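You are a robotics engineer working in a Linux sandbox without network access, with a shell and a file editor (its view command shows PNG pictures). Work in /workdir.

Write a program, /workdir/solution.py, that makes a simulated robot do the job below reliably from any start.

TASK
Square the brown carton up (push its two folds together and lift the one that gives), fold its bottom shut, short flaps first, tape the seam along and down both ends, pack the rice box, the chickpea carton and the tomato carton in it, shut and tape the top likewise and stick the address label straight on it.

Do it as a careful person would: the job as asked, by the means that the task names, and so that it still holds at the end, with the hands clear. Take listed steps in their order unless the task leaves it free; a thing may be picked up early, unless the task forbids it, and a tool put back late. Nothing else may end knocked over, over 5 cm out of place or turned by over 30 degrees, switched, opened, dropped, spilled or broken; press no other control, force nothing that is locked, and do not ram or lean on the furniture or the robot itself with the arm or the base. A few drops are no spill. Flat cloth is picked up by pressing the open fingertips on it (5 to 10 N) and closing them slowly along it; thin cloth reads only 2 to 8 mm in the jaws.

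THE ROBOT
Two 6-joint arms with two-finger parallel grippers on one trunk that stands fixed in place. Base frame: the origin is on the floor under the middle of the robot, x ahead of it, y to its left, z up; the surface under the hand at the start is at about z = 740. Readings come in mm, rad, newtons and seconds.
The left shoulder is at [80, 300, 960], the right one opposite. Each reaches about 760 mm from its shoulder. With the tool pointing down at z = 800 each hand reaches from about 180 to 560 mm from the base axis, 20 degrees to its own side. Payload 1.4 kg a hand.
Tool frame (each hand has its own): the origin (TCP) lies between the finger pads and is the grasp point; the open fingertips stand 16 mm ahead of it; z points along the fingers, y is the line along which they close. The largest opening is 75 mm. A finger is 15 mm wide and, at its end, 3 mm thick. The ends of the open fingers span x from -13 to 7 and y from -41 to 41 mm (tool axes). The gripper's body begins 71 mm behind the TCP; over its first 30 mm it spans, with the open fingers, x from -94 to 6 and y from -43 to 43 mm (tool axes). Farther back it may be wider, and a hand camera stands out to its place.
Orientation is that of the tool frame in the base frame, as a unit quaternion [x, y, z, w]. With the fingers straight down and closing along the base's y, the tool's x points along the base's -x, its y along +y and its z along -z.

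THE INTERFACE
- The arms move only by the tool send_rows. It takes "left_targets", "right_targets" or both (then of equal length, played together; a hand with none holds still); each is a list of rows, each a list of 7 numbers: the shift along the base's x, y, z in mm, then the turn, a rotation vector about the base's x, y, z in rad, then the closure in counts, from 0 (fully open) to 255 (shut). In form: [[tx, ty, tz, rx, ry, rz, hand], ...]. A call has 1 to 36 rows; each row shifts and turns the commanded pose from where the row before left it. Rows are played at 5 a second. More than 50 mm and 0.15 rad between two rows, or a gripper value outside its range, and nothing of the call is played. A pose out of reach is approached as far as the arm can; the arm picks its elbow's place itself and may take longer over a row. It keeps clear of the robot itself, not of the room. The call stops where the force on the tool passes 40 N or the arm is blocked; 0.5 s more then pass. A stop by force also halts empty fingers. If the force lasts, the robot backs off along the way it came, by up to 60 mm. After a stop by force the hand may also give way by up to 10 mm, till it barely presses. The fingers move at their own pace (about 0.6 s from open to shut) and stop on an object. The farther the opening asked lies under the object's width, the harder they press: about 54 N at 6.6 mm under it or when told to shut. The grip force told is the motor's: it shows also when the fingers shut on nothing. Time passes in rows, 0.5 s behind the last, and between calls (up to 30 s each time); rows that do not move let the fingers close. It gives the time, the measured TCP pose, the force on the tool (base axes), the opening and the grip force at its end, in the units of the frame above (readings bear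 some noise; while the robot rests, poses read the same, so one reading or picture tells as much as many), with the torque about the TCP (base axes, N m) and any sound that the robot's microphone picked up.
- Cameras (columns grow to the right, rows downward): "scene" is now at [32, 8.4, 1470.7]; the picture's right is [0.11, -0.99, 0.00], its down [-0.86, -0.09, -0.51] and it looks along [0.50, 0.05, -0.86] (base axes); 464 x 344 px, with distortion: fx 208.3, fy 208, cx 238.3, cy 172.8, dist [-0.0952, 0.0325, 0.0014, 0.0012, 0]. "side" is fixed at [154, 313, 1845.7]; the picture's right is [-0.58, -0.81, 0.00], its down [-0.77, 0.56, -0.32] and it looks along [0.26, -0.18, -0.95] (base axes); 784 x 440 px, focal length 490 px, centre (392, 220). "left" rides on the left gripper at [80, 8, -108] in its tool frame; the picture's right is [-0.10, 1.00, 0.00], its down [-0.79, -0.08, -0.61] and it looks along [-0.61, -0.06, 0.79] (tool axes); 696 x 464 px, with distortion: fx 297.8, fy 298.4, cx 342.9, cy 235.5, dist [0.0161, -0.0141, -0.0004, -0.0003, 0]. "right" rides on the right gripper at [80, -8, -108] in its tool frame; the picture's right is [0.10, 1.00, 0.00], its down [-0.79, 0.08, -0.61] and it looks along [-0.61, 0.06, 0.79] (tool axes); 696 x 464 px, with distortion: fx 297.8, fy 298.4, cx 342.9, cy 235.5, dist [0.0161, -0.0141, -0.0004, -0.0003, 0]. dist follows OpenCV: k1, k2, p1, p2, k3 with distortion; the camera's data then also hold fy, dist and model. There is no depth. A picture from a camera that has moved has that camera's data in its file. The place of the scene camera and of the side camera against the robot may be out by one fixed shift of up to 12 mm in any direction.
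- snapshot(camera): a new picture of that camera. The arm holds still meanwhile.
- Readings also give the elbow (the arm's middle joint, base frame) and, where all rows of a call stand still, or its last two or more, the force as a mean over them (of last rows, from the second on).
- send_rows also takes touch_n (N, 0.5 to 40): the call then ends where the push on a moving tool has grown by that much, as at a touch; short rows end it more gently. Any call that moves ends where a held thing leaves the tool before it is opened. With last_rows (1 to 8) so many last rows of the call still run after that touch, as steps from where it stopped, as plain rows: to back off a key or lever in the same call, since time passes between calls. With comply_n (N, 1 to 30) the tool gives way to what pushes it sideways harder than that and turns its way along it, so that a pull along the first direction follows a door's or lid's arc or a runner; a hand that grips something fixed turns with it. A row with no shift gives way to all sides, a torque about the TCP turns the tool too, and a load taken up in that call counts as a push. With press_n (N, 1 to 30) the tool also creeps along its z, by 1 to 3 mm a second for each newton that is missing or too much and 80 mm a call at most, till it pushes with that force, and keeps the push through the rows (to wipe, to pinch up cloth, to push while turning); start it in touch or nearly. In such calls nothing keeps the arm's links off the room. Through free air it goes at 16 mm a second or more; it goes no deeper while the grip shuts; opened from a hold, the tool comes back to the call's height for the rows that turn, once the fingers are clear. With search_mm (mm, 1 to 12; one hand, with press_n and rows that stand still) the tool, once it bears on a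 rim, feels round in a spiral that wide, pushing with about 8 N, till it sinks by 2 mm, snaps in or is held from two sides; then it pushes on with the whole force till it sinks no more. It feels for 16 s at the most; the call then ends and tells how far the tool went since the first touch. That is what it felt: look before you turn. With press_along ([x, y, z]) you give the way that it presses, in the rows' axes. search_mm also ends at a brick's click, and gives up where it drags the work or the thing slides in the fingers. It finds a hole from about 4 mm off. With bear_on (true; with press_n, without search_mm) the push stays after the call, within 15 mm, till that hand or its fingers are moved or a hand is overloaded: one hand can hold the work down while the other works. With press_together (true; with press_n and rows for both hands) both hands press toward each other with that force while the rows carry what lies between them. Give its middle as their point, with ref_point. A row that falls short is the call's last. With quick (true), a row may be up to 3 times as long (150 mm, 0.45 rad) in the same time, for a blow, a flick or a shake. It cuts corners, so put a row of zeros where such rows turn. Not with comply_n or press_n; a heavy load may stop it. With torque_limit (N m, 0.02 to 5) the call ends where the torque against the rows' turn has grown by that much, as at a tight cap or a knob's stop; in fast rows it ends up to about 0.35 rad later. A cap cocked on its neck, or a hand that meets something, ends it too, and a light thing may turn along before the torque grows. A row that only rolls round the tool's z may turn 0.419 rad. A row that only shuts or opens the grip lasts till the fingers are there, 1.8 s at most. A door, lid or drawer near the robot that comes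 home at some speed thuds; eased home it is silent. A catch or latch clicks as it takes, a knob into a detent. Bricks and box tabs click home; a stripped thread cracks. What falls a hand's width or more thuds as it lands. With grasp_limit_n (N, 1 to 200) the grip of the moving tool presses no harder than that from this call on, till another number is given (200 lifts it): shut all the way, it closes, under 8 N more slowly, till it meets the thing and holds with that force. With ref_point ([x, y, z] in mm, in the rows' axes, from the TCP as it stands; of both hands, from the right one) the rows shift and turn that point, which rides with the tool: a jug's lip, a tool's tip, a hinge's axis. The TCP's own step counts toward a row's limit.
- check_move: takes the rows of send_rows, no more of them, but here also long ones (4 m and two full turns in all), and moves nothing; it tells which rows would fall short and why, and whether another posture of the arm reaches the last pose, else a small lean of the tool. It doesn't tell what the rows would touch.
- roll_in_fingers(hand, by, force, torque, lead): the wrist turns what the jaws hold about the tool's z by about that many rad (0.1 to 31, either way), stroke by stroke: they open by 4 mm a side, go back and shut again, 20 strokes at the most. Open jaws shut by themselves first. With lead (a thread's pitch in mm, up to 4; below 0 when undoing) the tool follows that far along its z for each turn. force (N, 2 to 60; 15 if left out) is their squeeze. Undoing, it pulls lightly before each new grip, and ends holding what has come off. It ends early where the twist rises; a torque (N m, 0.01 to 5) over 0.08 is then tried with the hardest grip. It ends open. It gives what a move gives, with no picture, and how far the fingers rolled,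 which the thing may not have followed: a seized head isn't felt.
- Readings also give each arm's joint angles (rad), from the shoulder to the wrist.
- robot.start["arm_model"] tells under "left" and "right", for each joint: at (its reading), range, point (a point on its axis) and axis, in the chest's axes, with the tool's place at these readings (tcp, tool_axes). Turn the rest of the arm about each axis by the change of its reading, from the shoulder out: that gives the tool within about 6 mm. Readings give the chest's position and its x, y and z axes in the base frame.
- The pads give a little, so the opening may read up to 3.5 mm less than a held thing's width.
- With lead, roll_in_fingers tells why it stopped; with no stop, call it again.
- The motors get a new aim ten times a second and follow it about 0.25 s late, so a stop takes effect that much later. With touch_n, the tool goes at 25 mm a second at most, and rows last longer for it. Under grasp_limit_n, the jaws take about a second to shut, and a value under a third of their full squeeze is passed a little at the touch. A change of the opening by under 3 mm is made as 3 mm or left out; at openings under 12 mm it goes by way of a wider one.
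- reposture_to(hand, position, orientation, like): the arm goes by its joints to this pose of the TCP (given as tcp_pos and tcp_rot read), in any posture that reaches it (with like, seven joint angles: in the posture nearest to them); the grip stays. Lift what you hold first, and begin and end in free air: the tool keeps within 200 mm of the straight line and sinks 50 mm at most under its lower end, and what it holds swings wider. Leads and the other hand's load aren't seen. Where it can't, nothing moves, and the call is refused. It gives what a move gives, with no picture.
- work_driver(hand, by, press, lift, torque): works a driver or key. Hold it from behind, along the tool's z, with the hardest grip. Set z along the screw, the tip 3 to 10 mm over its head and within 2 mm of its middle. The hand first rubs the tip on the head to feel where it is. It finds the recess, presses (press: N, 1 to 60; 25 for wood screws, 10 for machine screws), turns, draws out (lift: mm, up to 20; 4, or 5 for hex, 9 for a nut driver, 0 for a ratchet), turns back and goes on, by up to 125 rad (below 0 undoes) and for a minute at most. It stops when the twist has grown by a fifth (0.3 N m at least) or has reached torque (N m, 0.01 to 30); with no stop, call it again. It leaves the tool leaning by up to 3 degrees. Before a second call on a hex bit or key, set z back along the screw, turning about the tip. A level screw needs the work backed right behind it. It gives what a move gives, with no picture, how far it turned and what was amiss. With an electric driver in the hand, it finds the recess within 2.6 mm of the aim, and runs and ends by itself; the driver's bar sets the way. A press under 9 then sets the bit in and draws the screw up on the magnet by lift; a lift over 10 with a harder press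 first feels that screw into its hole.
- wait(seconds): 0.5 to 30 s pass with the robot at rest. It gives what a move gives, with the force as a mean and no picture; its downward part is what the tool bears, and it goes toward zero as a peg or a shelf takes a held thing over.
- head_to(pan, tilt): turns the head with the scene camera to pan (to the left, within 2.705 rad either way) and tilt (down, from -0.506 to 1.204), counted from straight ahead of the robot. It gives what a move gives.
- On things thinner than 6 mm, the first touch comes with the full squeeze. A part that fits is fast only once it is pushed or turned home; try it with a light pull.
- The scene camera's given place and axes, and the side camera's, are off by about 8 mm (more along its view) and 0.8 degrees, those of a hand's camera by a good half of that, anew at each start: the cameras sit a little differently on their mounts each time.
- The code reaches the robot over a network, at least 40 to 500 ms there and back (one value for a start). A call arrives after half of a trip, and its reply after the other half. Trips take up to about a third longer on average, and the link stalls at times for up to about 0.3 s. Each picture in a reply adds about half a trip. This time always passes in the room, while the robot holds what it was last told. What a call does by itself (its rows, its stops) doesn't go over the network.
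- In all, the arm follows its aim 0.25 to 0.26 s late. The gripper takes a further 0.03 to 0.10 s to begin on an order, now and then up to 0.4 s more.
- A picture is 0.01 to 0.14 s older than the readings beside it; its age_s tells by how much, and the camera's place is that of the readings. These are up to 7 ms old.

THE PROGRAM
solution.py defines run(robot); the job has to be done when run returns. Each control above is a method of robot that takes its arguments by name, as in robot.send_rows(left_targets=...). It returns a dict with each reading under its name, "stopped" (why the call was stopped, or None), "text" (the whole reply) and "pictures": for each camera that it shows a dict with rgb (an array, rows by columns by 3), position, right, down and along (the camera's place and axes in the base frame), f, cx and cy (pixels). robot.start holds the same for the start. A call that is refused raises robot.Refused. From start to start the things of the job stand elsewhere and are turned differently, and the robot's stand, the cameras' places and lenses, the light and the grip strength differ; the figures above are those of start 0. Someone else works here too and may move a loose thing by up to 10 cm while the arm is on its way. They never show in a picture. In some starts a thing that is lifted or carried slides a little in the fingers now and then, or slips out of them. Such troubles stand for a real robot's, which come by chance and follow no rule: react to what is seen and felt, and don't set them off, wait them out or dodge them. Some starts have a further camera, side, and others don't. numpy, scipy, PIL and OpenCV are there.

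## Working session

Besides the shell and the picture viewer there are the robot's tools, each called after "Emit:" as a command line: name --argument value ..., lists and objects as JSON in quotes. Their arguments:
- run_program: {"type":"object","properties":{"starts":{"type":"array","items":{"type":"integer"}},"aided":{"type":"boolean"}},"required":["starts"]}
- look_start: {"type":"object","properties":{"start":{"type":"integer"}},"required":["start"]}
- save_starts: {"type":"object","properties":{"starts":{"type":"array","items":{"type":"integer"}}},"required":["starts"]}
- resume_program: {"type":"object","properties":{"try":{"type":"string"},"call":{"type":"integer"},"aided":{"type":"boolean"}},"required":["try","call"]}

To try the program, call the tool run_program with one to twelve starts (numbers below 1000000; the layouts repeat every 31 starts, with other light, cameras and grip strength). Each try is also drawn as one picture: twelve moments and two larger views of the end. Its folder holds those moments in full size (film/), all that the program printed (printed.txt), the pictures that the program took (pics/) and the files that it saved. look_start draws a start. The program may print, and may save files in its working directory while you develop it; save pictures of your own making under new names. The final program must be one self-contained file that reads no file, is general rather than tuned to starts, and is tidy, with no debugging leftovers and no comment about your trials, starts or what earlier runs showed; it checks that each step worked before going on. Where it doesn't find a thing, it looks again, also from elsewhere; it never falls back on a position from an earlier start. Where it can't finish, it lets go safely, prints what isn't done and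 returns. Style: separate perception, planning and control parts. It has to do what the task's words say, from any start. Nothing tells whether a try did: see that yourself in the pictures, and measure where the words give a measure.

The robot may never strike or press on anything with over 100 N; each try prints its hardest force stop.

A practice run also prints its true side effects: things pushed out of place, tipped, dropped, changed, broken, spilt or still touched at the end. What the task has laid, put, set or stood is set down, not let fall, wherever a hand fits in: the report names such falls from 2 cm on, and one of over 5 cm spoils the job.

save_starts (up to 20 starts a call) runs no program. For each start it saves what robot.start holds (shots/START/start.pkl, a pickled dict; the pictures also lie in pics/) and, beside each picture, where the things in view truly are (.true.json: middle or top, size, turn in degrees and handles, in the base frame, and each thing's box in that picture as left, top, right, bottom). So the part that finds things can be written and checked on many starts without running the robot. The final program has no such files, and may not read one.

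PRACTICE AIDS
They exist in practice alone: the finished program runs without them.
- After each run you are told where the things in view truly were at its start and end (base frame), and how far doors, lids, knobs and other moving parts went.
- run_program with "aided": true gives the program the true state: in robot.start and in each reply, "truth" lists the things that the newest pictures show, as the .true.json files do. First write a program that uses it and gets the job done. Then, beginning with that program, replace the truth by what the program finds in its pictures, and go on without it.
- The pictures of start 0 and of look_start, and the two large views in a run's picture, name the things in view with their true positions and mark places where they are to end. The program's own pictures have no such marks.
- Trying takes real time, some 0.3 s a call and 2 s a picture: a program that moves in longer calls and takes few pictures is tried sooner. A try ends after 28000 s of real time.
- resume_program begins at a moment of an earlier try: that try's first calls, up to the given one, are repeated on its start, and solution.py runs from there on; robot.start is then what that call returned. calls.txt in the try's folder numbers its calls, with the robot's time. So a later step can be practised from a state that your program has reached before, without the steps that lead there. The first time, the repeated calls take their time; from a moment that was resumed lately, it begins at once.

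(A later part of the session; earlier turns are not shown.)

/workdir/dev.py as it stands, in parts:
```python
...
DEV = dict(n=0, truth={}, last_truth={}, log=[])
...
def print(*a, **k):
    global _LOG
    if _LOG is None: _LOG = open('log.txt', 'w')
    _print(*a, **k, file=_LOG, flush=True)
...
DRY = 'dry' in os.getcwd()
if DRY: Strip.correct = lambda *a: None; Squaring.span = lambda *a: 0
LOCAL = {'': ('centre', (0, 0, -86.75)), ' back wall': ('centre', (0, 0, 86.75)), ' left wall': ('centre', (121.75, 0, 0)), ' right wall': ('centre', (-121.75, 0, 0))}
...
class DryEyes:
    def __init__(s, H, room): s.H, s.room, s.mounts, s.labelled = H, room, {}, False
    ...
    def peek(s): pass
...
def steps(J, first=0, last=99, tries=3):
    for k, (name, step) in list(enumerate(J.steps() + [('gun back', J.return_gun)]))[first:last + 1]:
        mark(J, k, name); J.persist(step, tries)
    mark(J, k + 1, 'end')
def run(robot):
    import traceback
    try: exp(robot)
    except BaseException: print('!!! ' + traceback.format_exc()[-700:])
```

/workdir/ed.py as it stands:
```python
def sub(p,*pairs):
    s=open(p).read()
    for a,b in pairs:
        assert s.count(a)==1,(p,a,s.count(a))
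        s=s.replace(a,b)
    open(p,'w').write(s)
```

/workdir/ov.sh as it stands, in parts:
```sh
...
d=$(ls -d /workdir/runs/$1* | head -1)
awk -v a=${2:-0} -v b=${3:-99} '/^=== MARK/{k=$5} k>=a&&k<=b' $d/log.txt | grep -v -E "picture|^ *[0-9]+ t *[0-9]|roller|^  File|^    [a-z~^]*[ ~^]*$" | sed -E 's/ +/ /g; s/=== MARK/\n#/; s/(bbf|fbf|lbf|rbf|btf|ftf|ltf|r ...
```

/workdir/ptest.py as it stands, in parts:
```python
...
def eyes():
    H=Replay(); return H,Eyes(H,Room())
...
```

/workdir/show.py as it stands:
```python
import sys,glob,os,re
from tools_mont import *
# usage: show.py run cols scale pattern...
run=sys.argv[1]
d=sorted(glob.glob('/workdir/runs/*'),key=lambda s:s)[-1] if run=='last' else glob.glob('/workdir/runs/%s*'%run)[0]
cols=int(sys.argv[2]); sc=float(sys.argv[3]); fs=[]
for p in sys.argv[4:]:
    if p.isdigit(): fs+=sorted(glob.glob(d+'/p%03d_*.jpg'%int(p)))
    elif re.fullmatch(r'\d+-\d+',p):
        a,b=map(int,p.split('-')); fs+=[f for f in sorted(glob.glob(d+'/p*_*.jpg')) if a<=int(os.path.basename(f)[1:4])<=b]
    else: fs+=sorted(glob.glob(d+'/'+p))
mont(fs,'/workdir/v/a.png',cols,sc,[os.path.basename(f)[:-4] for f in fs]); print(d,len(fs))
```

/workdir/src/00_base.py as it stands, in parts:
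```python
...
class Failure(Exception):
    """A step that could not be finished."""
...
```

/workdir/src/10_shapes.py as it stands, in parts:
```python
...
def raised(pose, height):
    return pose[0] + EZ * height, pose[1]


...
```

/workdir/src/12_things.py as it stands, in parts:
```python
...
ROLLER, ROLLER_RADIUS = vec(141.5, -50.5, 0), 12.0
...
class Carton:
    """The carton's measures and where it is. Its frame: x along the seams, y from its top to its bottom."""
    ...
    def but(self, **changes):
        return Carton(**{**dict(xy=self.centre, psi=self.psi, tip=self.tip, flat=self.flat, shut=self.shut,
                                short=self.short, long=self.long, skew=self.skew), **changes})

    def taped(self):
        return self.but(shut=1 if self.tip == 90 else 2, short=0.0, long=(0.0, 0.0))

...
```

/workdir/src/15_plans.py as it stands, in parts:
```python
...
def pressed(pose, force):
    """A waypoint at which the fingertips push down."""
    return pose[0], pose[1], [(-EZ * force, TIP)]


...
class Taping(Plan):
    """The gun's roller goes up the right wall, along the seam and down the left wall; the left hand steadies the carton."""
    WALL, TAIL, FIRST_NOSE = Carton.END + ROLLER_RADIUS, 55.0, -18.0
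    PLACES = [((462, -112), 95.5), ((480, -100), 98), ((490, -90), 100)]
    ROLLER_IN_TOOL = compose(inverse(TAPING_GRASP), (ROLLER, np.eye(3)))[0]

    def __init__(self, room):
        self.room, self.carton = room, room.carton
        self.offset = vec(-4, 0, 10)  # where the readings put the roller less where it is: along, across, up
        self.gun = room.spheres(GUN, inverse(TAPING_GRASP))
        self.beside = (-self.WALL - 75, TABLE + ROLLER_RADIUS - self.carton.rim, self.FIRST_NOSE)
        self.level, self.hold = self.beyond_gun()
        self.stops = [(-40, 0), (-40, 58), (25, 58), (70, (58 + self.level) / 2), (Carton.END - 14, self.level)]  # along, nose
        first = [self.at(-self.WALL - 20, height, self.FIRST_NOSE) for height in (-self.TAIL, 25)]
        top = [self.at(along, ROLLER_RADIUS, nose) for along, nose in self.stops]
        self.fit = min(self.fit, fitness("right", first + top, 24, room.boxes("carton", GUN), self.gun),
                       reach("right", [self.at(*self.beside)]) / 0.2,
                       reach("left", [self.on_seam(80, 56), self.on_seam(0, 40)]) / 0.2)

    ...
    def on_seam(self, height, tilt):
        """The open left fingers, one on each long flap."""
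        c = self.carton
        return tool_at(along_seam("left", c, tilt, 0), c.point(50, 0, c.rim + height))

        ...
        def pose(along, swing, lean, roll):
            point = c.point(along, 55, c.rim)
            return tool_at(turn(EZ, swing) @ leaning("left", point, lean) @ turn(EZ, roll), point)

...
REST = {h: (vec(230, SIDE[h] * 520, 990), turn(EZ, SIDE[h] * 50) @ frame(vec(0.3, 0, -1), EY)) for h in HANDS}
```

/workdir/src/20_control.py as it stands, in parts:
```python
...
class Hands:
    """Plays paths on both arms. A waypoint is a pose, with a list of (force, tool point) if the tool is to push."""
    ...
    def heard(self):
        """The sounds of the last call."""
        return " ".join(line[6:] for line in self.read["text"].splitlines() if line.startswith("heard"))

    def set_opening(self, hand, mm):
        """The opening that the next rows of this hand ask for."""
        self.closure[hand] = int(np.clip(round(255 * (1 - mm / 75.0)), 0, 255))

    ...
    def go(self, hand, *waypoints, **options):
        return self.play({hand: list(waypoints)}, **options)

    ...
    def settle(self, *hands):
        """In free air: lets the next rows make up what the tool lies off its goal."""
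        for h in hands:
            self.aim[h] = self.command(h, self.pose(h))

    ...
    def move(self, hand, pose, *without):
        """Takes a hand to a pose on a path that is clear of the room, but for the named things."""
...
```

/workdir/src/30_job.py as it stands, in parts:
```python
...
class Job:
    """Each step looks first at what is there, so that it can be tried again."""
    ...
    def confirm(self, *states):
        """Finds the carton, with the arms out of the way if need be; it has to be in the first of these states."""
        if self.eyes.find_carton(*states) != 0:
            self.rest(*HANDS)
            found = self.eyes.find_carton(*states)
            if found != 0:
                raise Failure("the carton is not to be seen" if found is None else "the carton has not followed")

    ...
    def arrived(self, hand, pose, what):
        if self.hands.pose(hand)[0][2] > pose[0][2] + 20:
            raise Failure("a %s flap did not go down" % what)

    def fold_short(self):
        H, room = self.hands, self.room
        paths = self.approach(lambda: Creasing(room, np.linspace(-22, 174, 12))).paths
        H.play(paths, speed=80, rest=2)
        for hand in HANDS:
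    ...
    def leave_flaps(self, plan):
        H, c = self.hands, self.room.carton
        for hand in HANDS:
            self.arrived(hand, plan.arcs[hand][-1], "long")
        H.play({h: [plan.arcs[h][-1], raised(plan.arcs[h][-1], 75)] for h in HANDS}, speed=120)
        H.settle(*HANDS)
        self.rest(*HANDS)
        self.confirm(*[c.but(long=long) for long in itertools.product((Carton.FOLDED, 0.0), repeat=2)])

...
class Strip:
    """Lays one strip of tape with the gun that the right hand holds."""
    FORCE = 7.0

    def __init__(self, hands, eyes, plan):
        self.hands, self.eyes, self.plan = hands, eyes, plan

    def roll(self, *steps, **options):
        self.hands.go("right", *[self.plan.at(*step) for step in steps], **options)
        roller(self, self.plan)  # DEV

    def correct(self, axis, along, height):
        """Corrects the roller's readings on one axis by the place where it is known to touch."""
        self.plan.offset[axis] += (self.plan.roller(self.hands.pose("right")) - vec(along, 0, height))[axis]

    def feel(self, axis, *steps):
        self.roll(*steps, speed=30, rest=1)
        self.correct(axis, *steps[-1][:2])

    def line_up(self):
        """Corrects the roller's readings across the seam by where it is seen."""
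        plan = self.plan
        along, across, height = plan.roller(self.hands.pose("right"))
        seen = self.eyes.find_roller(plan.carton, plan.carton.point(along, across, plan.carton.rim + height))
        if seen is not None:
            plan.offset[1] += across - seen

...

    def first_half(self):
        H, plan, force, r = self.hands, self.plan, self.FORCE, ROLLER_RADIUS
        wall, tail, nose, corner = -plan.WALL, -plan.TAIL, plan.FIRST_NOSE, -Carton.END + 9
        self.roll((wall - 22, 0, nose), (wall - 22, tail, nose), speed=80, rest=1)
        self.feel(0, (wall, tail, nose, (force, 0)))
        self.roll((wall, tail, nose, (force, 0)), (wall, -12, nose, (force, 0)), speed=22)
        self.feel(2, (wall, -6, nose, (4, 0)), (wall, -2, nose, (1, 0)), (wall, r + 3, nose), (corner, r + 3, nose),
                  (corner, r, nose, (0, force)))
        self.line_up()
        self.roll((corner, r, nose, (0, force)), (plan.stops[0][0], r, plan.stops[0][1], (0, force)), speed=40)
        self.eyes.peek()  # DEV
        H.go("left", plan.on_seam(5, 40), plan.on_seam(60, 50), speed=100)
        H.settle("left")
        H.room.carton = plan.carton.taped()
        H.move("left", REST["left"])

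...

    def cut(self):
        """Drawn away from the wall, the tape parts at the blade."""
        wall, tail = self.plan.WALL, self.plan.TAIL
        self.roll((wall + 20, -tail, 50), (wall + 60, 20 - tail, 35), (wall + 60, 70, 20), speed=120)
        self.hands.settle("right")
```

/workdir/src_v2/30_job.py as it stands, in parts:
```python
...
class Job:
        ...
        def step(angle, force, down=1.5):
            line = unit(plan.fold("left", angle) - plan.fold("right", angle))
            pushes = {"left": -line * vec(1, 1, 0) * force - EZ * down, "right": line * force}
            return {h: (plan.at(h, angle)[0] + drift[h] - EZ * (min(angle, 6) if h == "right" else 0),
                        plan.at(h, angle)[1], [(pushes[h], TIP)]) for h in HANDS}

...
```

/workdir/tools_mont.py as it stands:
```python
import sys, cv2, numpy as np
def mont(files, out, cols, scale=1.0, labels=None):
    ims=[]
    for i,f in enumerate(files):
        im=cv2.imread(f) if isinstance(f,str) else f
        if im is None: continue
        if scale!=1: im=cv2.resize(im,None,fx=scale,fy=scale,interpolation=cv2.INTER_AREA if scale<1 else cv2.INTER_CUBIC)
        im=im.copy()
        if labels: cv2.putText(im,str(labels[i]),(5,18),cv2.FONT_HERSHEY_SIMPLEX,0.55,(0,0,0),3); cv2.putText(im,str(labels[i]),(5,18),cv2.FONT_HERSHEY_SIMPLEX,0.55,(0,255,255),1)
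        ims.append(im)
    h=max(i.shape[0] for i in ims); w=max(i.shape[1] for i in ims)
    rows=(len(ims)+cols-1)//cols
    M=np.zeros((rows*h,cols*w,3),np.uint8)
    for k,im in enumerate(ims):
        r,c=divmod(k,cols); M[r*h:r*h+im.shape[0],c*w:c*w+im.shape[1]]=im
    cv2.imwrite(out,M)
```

Emit:
resume_program --try "060_start126" --call 94 --aided true

```text
start 126: the program ran to its end; ended at 404 s after 78 calls; force stops 0; side effects: none; picture: runs/062_start126/film.png
truly, at the start (base frame, mm): rice box middle [379.0, 538.0, 760.0], turned -77.0 degrees; brown carton inside top [431.0, 155.0, 828.0], turned -92.0 degrees; chickpea carton middle [364.0, 338.0, 761.0], turned -162.0 degrees; tomato carton middle [433.0, -401.0, 759.0], turned -43.0 degrees; address label middle [528.0, 469.0, 815.0], turned -87.0 degrees; brown carton back bottom flap middle [374.0, -12.0, 752.0], turned to 0.0 degrees (shut 90.0, open 0.0); brown carton right bottom flap middle [377.0, -47.0, 745.0], turned to -0.0 degrees (shut 90.0, open 0.0); brown carton back wall middle [468.0, -16.0, 752.0], turned to 178.0 degrees (shut 90.0, open 0.0); brown carton front bottom flap middle [381.0, 158.0, 742.0], turned to 0.0 degrees (shut 90.0, open 0.0); brown carton left bottom flap middle [387.0, 192.0, 749.0], turned to 0.0 degrees (shut 90.0, open 0.0); red tape gun middle [466.0, -206.0, 769.0], turned 2.0 degrees; brown carton back top flap middle [562.0, -20.0, 752.0], turned to 0.0 degrees (shut 90.0, open 0.0); brown carton left wall middle [477.0, 189.0, 749.0], turned to 2.0 degrees (shut 90.0, open 0.0); brown carton front top flap middle [569.0, 150.0, 742.0], turned to 0.0 degrees (shut 90.0, open 0.0); brown carton left top flap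 middle [567.0, 185.0, 749.0], turned to 0.0 degrees (shut 90.0, open 0.0); label feeder middle [554.0, 471.0, 777.0], turned -87.0 degrees
truly, at the end (base frame, mm): brown carton middle [376.0, -115.0, 876.0], turned -83.0 degrees; rice box middle [379.0, 538.0, 760.0], turned -77.0 degrees; brown carton inside top [462.0, -104.0, 921.0], turned -83.0 degrees; chickpea carton middle [364.0, 338.0, 761.0], turned -162.0 degrees; tomato carton middle [421.0, -631.0, 759.0], turned -15.0 degrees; address label middle [528.0, 469.0, 815.0], turned -87.0 degrees; red tape gun middle [329.0, -503.0, 769.0], turned 45.0 degrees; label feeder middle [554.0, 471.0, 777.0], turned -87.0 degrees; brown carton right wall middle [478.0, -228.0, 876.0], turned to 87.7 degrees (shut 90.0, open 0.0); brown carton right bottom flap middle [474.0, -185.0, 921.0], turned to 93.4 degrees (shut 90.0, open 0.0)
truly, parts that move: brown carton back bottom flap turns from 90 (shut) to 0 (open) degrees: 0 at the start, -1.2 to 90.4 on the way, 90.3 at the end; brown carton right bottom flap turns from 90 (shut) to 0 (open) degrees: -0 at the start, -0 to 97.5 on the way, 93.4 at the end; brown carton back wall turns from 90 (shut) to 0 (open) degrees: 178 at the start, 88.9 to 178 on the way, 92.3 at the end; brown carton front bottom flap turns from 90 (shut) to 0 (open) degrees: 0 at the start, -1 to 90.4 on the way, 90.3 at the end; brown carton left bottom flap turns from 90 (shut) to 0 (open) degrees: 0 at the start, 0 to 97.4 on the way, 93.5 at the end; brown carton back top flap turns from 90 (shut) to 0 (open) degrees: 0 at the start, -0.2 to 7.3 on the way, 6.4 at the end; brown carton left wall turns from 90 (shut) to 0 (open) degrees: 2 at the start, 2 to 91.1 on the way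, 87.7 at the end; brown carton front top flap turns from 90 (shut) to 0 (open) degrees: 0 at the start, -1.4 to 6.8 on the way, 1.7 at the end
```

```bash
cd /workdir; grep -v picture runs/062_start126/log.txt | sed -E 's/(bbf|fbf|lbf|rbf|btf|ftf|ltf|rtf)=-?[0-2]\b ?//g; s/bw=[0-9]+ ?//' | cut -c1-200 | sed -n '8,100p' | grep -v "^ *1[12][0-9] t" | grep -v "     roller"
```

```text
100 t223.6 | r [447 -94 901] e[27.7 9.6 38.7] r[6 -10  1] F[1 -2 16] o0.0 
101 t224.8 | r [448 -94 909] e[26.8 9.2 33.4] r[5 -9 1] F[6 1 12] o0.0 
   peek [-4.6  6.6] -7.7 tilt 90 bbf=90 ftf=6 lbf=93 lw=91 rbf=93 rw=91
103 t227.0 | l [319 -52 1000] e[1.4 2.3 -0.2] r[0 0 0] F[1 0 -1] o0.0 
104 t230.6 | l [394 -48 916] e[14.3 -12.2 32.9] r[-6 -6 0] F[0 0 8] o0.0 | r [448 -94 909] e[16. 11.1 32.5] r[6 -6 2] F[-1 -2 16] o0.0 
   peek [-4.5  7.7] -7.4 tilt 90 bbf=90 fbf=90 ftf=3 lbf=93 lw=91 rbf=93 rw=91
106 t232.8 | l [402 -57 1009] e[1.9 1.6 -0.6] r[0 0 0] F[0 0 -1] o0.0 | r [459 -80 1008] e[0.6 -0.4 -1. ] r[0 1 0] F[1 0 0] o0.0 
107 t239.5 | l [230 520 990] e[-0.3 1.1 1.1] r[0 0 0] F[-1 0 0] o0.0 
108 t244.2 | r [230 -520 990] e[1.6 -0.8 0.6] r[0 0 0] F[0 1 1] o0.0 
   C=0 tip 90 [456.2  -7.2] 81.4  (50.0, 50.0) (4280 0.76 0.94) (3750 0.60 0.77) (4201 0.75 0.80) (3670 0.58 0.62)  
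=== MARK 109 step 6 tape the bottom t 244
    plan Carrying 1.0
   moved=False tip 90 [456.   -8.3] 81.8  (50.0, 50.0) (4484 0.80 0.91) (4484 0.80 0.91) ERR [ 2.4 -0.8] 0.7 miss 1 bbf=53 fbf=48 lbf=93 lw=88 rbf=93 rw=88
   C=0 tip 90 [ 460.8 -106.3] 96.2  (50.0, 50.0) (4337 0.79 0.85) ERR [3.2 1.3] -0.2 miss 2 bbf=53 fbf=47 lbf=93 lw=87 rbf=93 rw=87
   saw tape [ 322 -511   46] [0.72] ERR [ 1.1  5.7 -0. ] 0
   C=0 tip 90 [ 460.4 -105.1] 96.5  (50.0, 50.0) (4275 0.77 0.86) ERR [3.  0.2] -0.5 miss 1 fbf=47 rbf=93 rw=87
    plan Taking 1.0
   saw tape [ 316 -523   46] [0.76, 0.85] ERR [-4.7 -6.1  2.4] 0
   saw tape [ 316 -524   45] [0.74, 0.91] ERR [-5.  -7.5  3.6] 0
    plan Taping 0.78
130 t296.2 | r [501 -402 918] e[0. 0. 0.] r[0 0 0] F[0 0 -1] o21.7 TOUCH2r
     ROLLER seen [-195.7   10.7 -175.8] 0.77 true [-193.3   13.1 -175.5] carton off [-2. -3.] -0.1
132 t299.8 | r [491 -378 1127] e[0.1  0.5 -13.3] r[0 3 0] F[0 0 -4] o21.7 
133 t305.4 | l [453 -43 1018] e[-2.6 1.3 -1.5] r[0 0 0] F[-2 1 -2] o74.5 
134 t308.8 | l [440 -26 918] e[18.4 -21.5 28.3] r[-7 -5 -2] F[-3 3 21] o73.8 
135 t310.2 | r [488 -355 1118] e[0.4  0.1 -14.8] r[-1 3 0] F[0 0 -3] o21.7 
     ROLLER seen [-157.2   -1.9    2.8] 0.94 true [-159.    -2.7   -0.7] carton off [-2.5  2. ] 0.1
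137 t312.6 | r [495 -355 1063] e[-2.3  1. -13.1] r[-1 3 0] F[0 0 -3] o21.7 
138 t315.2 | r [487 -309 1056] e[3.6 -22.2 -7.7] r[-8 0 -5] F[0 -7 -3] o21.7 heard: rip
139 t318.2 | r [486 -305 1100] e[4.9 -22.2 -12.3] r[-9 1 -5] F[-1 -7 -6] o21.7 heard: rip
140 t323.4 | r [486 -311 1099] e[2.6 0.8 16.7] r[1 -3 0] F[-1 0 4] o21.7 heard: rip
     ROLLER seen [-117.4    8.9   12. ] 1.09 true [-114.7    4.1   13.2] carton off [-2.7  3.4] 0.1
142 t328.2 | r [466 -181 1116] e[4.2 -3.3 20. ] r[0 -4 0] F[1 -1 2] o21.7 heard: rip
   peek [-2.7  3.4] 0.1 tilt 90 bbf=90 btf=5 fbf=90 lbf=93 lw=87 rbf=93 rw=87
144 t330.5 | l [453 -44 999] e[1.8 -2.4 0.3] r[0 0 0] F[-1 2 0] o74.5 heard: rip
145 t335.7 | l [230 520 990] e[0.6 2.4 0.3] r[0 0 0] F[0 1 -1] o74.5 
146 t339.7 | r [448  -4 1071] e[0.5 -0.9 1.9] r[-4 0 1] F[0 -2 -1] o21.7 
     ROLLER seen [-44.4   1.9  12.1] 1.09 true [-41.8   2.5  11.9] carton off [-2.7 -2.4] 0.0
148 t342.2 | r [441  60 1072] e[-0.1 -2.8 2.2] r[-4 0 1] F[-1 -1 -2] o21.7 
     ROLLER seen [18.1  2.5 12. ] 1.1 true [22.3  1.6 11. ] carton off [-2.2 -2.4] -0.0
150 t345.2 | r [430 140 1014] e[2.4 -3.5 2.4] r[-5 0 1] F[-1 -2 1] o21.7 heard: snap, rip
     ROLLER seen [63.2  5.8 10.4] 1.22 true [64.9  4.4 11.4] carton off [-2.2 -2.4] -0.0
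152 t349.6 | r [423 190 946] e[0.6 -2.  4.1] r[-6 0 1] F[0 -2 1] o21.7 heard: rip, rip
     ROLLER seen [102.3   0.9  12. ] 1.18 true [103.9   2.1  12.8] carton off [-2.2 -2.5] -0.1
154 t357.6 | l [514 -130 975] e[-2.1 -1.7 3.1] r[-1 0 0] F[1 0 1] o0.0 
155 t360.8 | l [481 -99 890] e[36.6 -29.9 51.2] r[-8 -12 -2] F[-3 3 18] o0.0 
156 t362.0 | r [423 198 944] e[1.3 -1.3 4.3] r[-7 0 1] F[0 -2 1] o21.7 
157 t365.6 | r [423 199 942] e[1.5 0.5 -0.4] r[-3 1 1] F[1 2 -4] o21.7 
158 t367.8 | r [425 175 935] e[1. 0.2 5.8] r[-11  1  1] F[1 4 1] o21.7 
159 t369.4 | r [423 203 938] e[2. -4.9 9.2] r[-12  0 -1] F[0 0 5] o21.7 
160 t371.4 | l [514 -130 975] e[2.5 3.6 -1.1] r[1 -1 0] F[-2 2 -1] o0.0 
161 t377.9 | l [230 520 990] e[0.9 -2.6 -1. ] r[0 0 0] F[0 1 0] o0.0 
162 t381.3 | r [434 103 1199] e[0.8 0.7 -3. ] r[-3 0 0] F[0 -2 -5] o21.7 heard: rip
163 t389.6 | r [317 -552 837] e[-3.6 -5.1 -5.7] r[-2 1 0] F[1 -1 -5] o21.7 heard: snap
164 t390.6 | r [307 -551 833] e[-1.8 -5.7 -4.7] r[-2 1 0] F[0 0 -4] o21.7 
165 t392.3 | r [307 -551 779] e[-3.7 -3.3 -4.4] r[-1 1 0] F[0 -1 -5] o21.7 
166 t393.9 | r [305 -554 770] e[0. 0. 0.] r[0 0 0] F[0 0 0] o21.7 TOUCH1r
   rests 5.900003845510241
167 t396.1 | r [305 -554 770] e[-0.2 -0.6 -0.2] r[0 0 0] F[0 1 0] o59.8 
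168 t397.5 | r [303 -555 839] e[-0.6 1.8 0.7] r[1 0 0] F[0 0 -1] o59.8 
169 t402.5 | r [230 -520 990] e[0.6 -1.6 -0.7] r[0 0 0] F[1 0 0] o59.8 
```

```bash
cd /workdir; grep -v picture runs/062_start126/log.txt | sed -E 's/(bbf|fbf|lbf|rbf|btf|ftf|ltf|rtf)=-?[0-2]\b ?//g; s/bw=[0-9]+ ?//' | cut -c1-200 | awk '/^ *[0-9]+ t/{n=$1} n>=137' | grep -e "     roller" -e taped -e C= | cut -c1-110; python3 show.py 062_start126 3 1.15 143 147 149 151 153 171
```

```text
     roller [-162.     2.5  -50.5] off [-4.  -1.5  2.6]
     roller [-132.2    2.1  -48.4] off [-4.  -1.5  2.6]
     roller [-134.4    1.9  -10.1] off [-0.7 -1.5  2.6]
     roller [-123.4    4.4   14.4] off [-0.7 -1.5  2.6]
     roller [-56.4   4.3  15.4] off [-0.7 -6.   5.1]
     roller [-38.4   1.9  12.1] off [-0.7 -6.   5.1]
     roller [25.6  1.  12. ] off [-0.7 -6.   5.1]
     roller [69.2  4.3 10.4] off [-0.7 -7.5  5.1]
     roller [106.8   2.4  10.2] off [-0.7 -9.   5.1]
     roller [115.4   3.6  11.9] off [-0.7 -7.5  3.3]
     roller [119.  -11.7  13.6] off [-0.7 -7.5  3.3]
     roller [111.4 -13.9   9.5] off [-17.2  -7.5   3.3]
     roller [133.5  -0.6   8.5] off [-17.2  -7.5   3.3]
     roller [189.3   4.1  79.7] off [-17.2  -7.5   3.3]
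   C=0 tip 90 [ 467.5 -106.9] 96.9   (4463 0.83 0.85) (4352 0.79 0.81) ERR [ 4.1 -0.5] 0.3 miss 1 rbf=93 rw=87
   taped 0.62
/workdir/runs/062_start126 6
```

View /workdir/v/a.png

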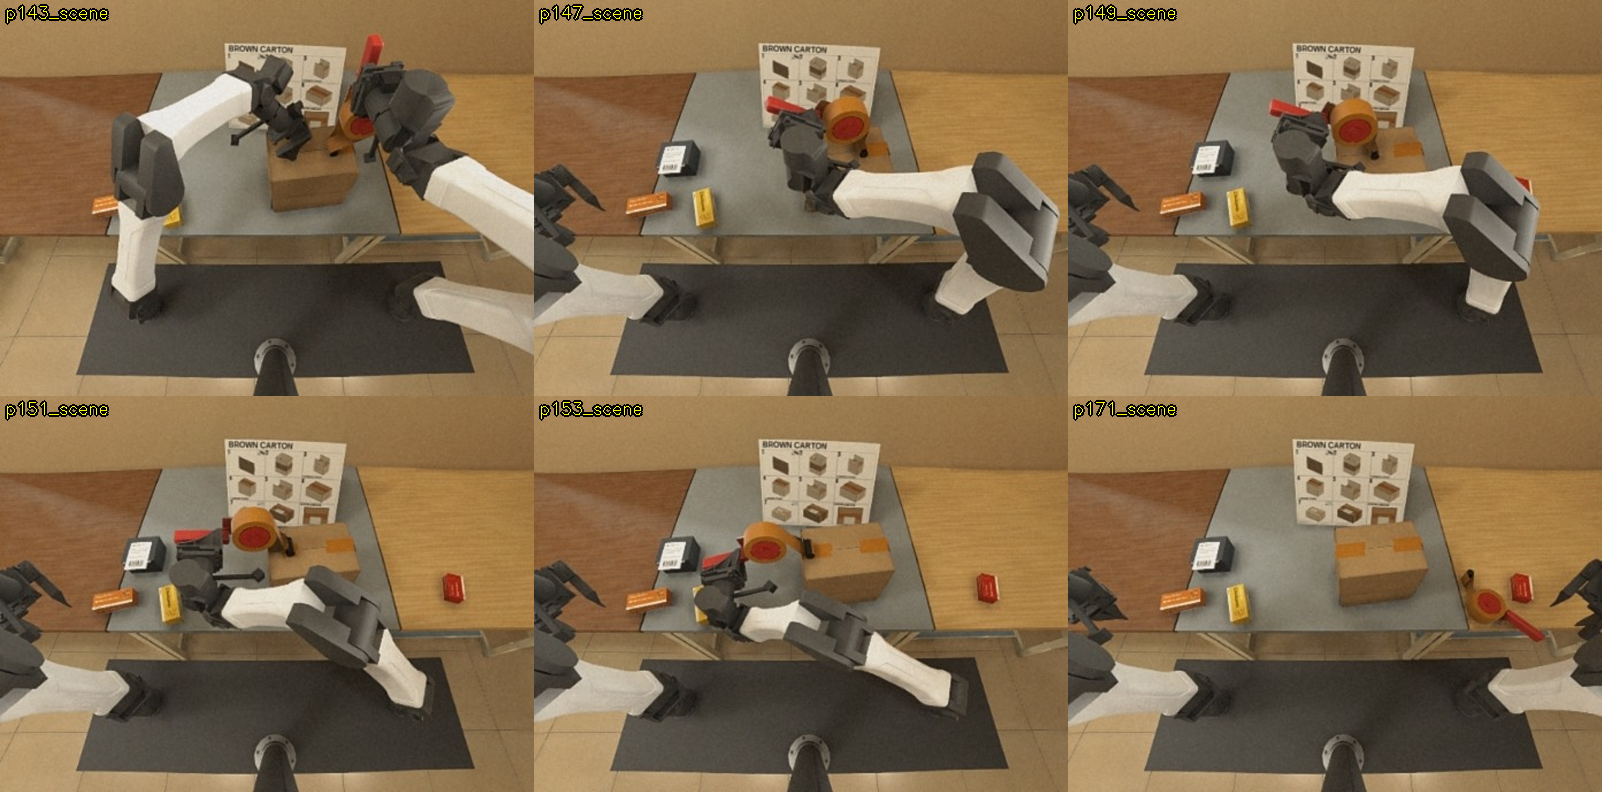

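```bash
cd /workdir; python3 - <<'E'
from ed import sub
s=open('src/30_job.py').read()
a=s.index('    def first_half(self):'); b=s.index('    def cut(self):')
s=s[:a]+'''    def lay(self, start, end, speed):
        """Rolls from one place to another, and once more and harder if the tape is not heard to run."""
        for harder in (1.0, 1.4):
            first, last = ((*step[:3], np.multiply(step[3], harder)) for step in (start, end))
            self.roll(first, last, speed=speed, rest=1)
            if "rip" in self.hands.heard():
                return
        print('   NO RIP')  # DEV

    def first_half(self):
        H, plan, r = self.hands, self.plan, ROLLER_RADIUS
        wall, tail, nose, corner = -plan.WALL, -plan.TAIL, plan.FIRST_NOSE, -Carton.END + 9
        self.roll((wall - 22, 0, nose), (wall - 22, tail, nose), speed=80, rest=1)
        self.feel(0, (wall + 6, tail, nose))
        self.feel(0, (wall, tail, nose, self.RIGHT_WALL))
        self.lay((wall, tail, nose, self.RIGHT_WALL), (wall, -12, nose, self.RIGHT_WALL), 22)
        self.feel(2, (wall, -6, nose, (4, 0)), (wall, -2, nose, (1, 0)), (wall, r + 3, nose), (corner, r + 3, nose),
                  (corner, r, nose, self.TOP))
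        self.line_up()
        self.lay((corner, r, nose, self.TOP), self.stop(0), 40)
        self.eyes.peek()  # DEV
        H.go("left", plan.on_seam(5, 40), plan.on_seam(60, 50), speed=100)
        H.settle("left")
        H.room.carton = plan.carton.taped()
        H.move("left", REST["left"])

    def stop(self, k):
        along, nose = self.plan.stops[k]
        return along, ROLLER_RADIUS, nose, self.TOP

    def second_half(self):
        H, plan, r = self.hands, self.plan, ROLLER_RADIUS
        end, wall, level = Carton.END, plan.WALL, plan.level
        self.roll(self.stop(1), speed=60, rest=1)
        for k in range(1, len(plan.stops)):
            if k > 1:
                self.lay(self.stop(k - 1), self.stop(k), 50)
            self.correct(2, *self.stop(k)[:2])
            self.line_up()
        H.set_opening("left", 0)
        H.move("left", raised(plan.hold, 35))
        H.go("left", plan.hold, pressed(plan.hold, 15), speed=50, rest=1)
        self.roll((end - 6, r, level, self.TOP), speed=30)
        self.roll((end - 4, r, level, (0, 1)), (wall + 10, r + 2, level), (wall + 12, -22, level - 6), speed=40)
        self.feel(0, (wall - 6, -22, level - 6))
        self.feel(0, (wall, -22, level - 6, self.LEFT_WALL))
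        self.lay((wall, -12, level - 4, self.LEFT_WALL), (wall, -plan.TAIL, level - 16, self.LEFT_WALL), 22)
        self.roll((wall + 10, -plan.TAIL, level - 16), speed=40)
        H.go("left", plan.hold, raised(plan.hold, 35), speed=100)
        H.settle("left")
        H.move("left", REST["left"])

'''+s[b:]
open('src/30_job.py','w').write(s)
sub('src/30_job.py',
("    FORCE = 7.0\n\n    def __init__(self, hands, eyes, plan)","    RIGHT_WALL, TOP, LEFT_WALL = (7.0, 0), (0, 9.0), (-7.0, 0)  # the roller's push to the left and down\n\n    def __init__(self, hands, eyes, plan)"),
('''        if self.hands.pose(hand)[0][2] > pose[0][2] + 20:
            raise Failure("a %s flap did not go down" % what)
''','''        if self.hands.pose(hand)[0][2] > pose[0][2] + 20:
            raise Failure("a %s flap did not go down" % what)

    def borne(self, hand):
        if self.hands.pose(hand)[0][2] < self.hands.aim[hand][0][2] + 6:
            raise Failure("a long flap is not under the %s hand" % hand)
'''),
('''            self.arrived(hand, plan.arcs[hand][-1], "long")
''','''            self.arrived(hand, plan.arcs[hand][-1], "long")
            self.borne(hand)
'''),
("self.confirm(*[c.but(long=long) for long in itertools.product((Carton.FOLDED, 0.0), repeat=2)])","self.confirm(c.but(long=(Carton.FOLDED,) * 2), c.but(long=(Carton.FOLDED, 0.0)))"))
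sub('src/15_plans.py',("ROLLER_RADIUS, 55.0, -18.0","ROLLER_RADIUS, 60.0, -18.0"),
("[(-40, 0), (-40, 58), (25, 58), (70, (58 + self.level) / 2), (Carton.END - 14, self.level)]","[(-40, 0), (-40, 58), (15, 58), (62, (58 + self.level) / 2), (Carton.END - 14, self.level)]"))
sub('dev.py',("if DRY: Strip.correct = lambda *a: None;","if DRY: Strip.correct = Job.borne = lambda *a: None; Hands.heard = lambda s: 'rip';"))
E
cat > e.py <<'E'
def exp(robot):
    steps(Job(robot), tries=1 if DRY else 3)
E
./mk.sh; ./dryall.sh 2>&1 | cut -c1-200 | sed -E "s/\"[0-9]+ \{'left table': \(-1[01], [0-9]+\)\}\",? ?//g"
```

```text
0 step ['16'] ['235'] ['[380. -45.  90.]'] moves 3 []  ["51 {'left table': (-12, 1)}", ]
1 step ['16'] ['228'] ['[380. -45.  90.]'] moves 3 []  ["51 {'left table': (-12, 1)}", ]
2 step ['16'] ['284'] ['[380. -45.  90.]'] moves 3 []  ["51 {'left table': (-12, 1)}", ]
3 step ['16'] ['332'] ['[420. -25.  90.]'] moves 5 []  ["62 {'left table': (-12, 1)}", ]
4 step ['16'] ['288'] ['[380. -45.  90.]'] moves 4 []  ["62 {'left table': (-12, 1)}", ]
5 step ['16'] ['276'] ['[380. -45.  90.]'] moves 4 []  ["54 {'left table': (-12, 1)}", ]
6 step ['16'] ['320'] ['[400. -45.  90.]'] moves 4 ['Moving0.34', 'Packing0.33']  ["62 {'left table': (-12, 1)}", ]
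7 step ['16'] ['280'] ['[380. -45.  90.]'] moves 4 []  ["62 {'left table': (-12, 1)}", ]
8 step ['16'] ['324'] ['[420. -25.  90.]'] moves 5 []  ["62 {'left table': (-12, 1)}", ]
9 step ['16'] ['300'] ['[380. -45.  90.]'] moves 2 []  ["40 {'left table': (-12, 1)}", ]
10 step ['16'] ['228'] ['[380. -45.  90.]'] moves 4 []  ["54 {'left table': (-12, 1)}"]
11 step ['16'] ['268'] ['[380. -45.  90.]'] moves 4 []  ["62 {'left table': (-12, 1)}", ]
12 step ['16'] ['296'] ['[380. -45.  90.]'] moves 4 []  ["54 {'left table': (-12, 1)}", ]
13 step ['1'] ['378'] ['[472. -25.  90.]'] moves 2 ['Workplace0.35'] ["Failure('no free place for the tomato carton')"] []
14 step ['16'] ['276'] ['[380. -45.  90.]'] moves 4 []  ["62 {'left table': (-12, 1)}", ]
15 step ['16'] ['284'] ['[380. -45.  90.]'] moves 4 []  ["62 {'left table': (-12, 1)}", ]
16 step ['16'] ['228'] ['[380. -45.  90.]'] moves 3 []  ["51 {'left table': (-12, 1)}", ]
17 step ['16'] ['270'] ['[380. -45.  90.]'] moves 4 []  ["54 {'left table': (-12, 1)}", ]
18 step ['16'] ['288'] ['[384.3  30.4 100. ]'] moves 4 ['Moving0.39', 'Carrying0.26']  []
19 step ['16'] ['272'] ['[380. -45.  90.]'] moves 3 []  ["43 {'left table': (-12, 1)}", ]
20 step ['16'] ['268'] ['[380. -45.  90.]'] moves 4 []  ["62 {'left table': (-12, 1)}", ]
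21 step ['16'] ['268'] ['[380. -45.  90.]'] moves 4 ['Moving0.11']  ["62 {'left table': (-12, 1)}", ]
22 step ['16'] ['336'] ['[420. -25.  90.]'] moves 6 ['Moving0.37']  ["73 {'left table': (-12, 1)}", ]
23 step ['16'] ['304'] ['[400. -45.  90.]'] moves 4 ['Packing0.33']  ["54 {'left table': (-12, 1)}", ]
24 step ['16'] ['270'] ['[380. -45.  90.]'] moves 4 []  ["62 {'left table': (-12, 1)}", ]
25 step ['16'] ['240'] ['[382.2   0.1  95. ]'] moves 4 []  []
26 step ['16'] ['232'] ['[380. -45.  90.]'] moves 4 []  ["62 {'left table': (-12, 1)}", ]
27 step ['16'] ['276'] ['[380. -45.  90.]'] moves 4 []  ["62 {'left table': (-12, 1)}", ]
28 step ['16'] ['328'] ['[420. -25.  90.]'] moves 5 ['Moving0.22']  ["62 {'left table': (-12, 1)}", ]
29 step ['16'] ['328'] ['[420. -25.  90.]'] moves 5 []  ["62 {'left table': (-12, 1)}", ]
30 step ['16'] ['284'] ['[380. -45.  90.]'] moves 4 ['Taking0.38', 'Taking0.38']  ["54 {'left table': (-12, 1)}", ]
```

```bash
cd /workdir && ls && wc -l src/*.py && cat e.py
```

```text
__pycache__
dev.py
dry.py
dryall.sh
e.py
e_gun.py
ed.py
exp_head.py
kin.py
lg.sh
lib.py
mk.sh
ov.sh
pics
plib.py
ptest.py
rl.sh
runs
shots
show.py
solution.py
src
src_old
src_v2
src_v3
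start0
t1.py
t10.py
t11.py
t12.py
t13.py
t14.py
t15.py
t16.py
t17.py
t18.py
t19.py
t2.py
t20.py
t21.py
t22.py
t23.py
t24.py
t25.py
t26.py
t27.py
t28.py
t29.py
t3.py
t30.py
t31.py
t32.py
t33.py
t34.py
t35.py
t36.py
t37.py
t38.py
t39.py
t4.py
t40.py
t41.py
t42.py
t43.py
t44.py
t45.py
t46.py
t47.py
t48.py
t5.py
t6.py
t7.py
t8.py
t9.py
tools_mont.py
v
   133 src/00_base.py
   174 src/05_camera.py
   138 src/10_shapes.py
   163 src/12_things.py
   290 src/14_eyes.py
   549 src/15_plans.py
   153 src/20_control.py
   593 src/30_job.py
    16 src/40_run.py
  2209 total
def exp(robot):
    steps(Job(robot), tries=1 if DRY else 3)
```

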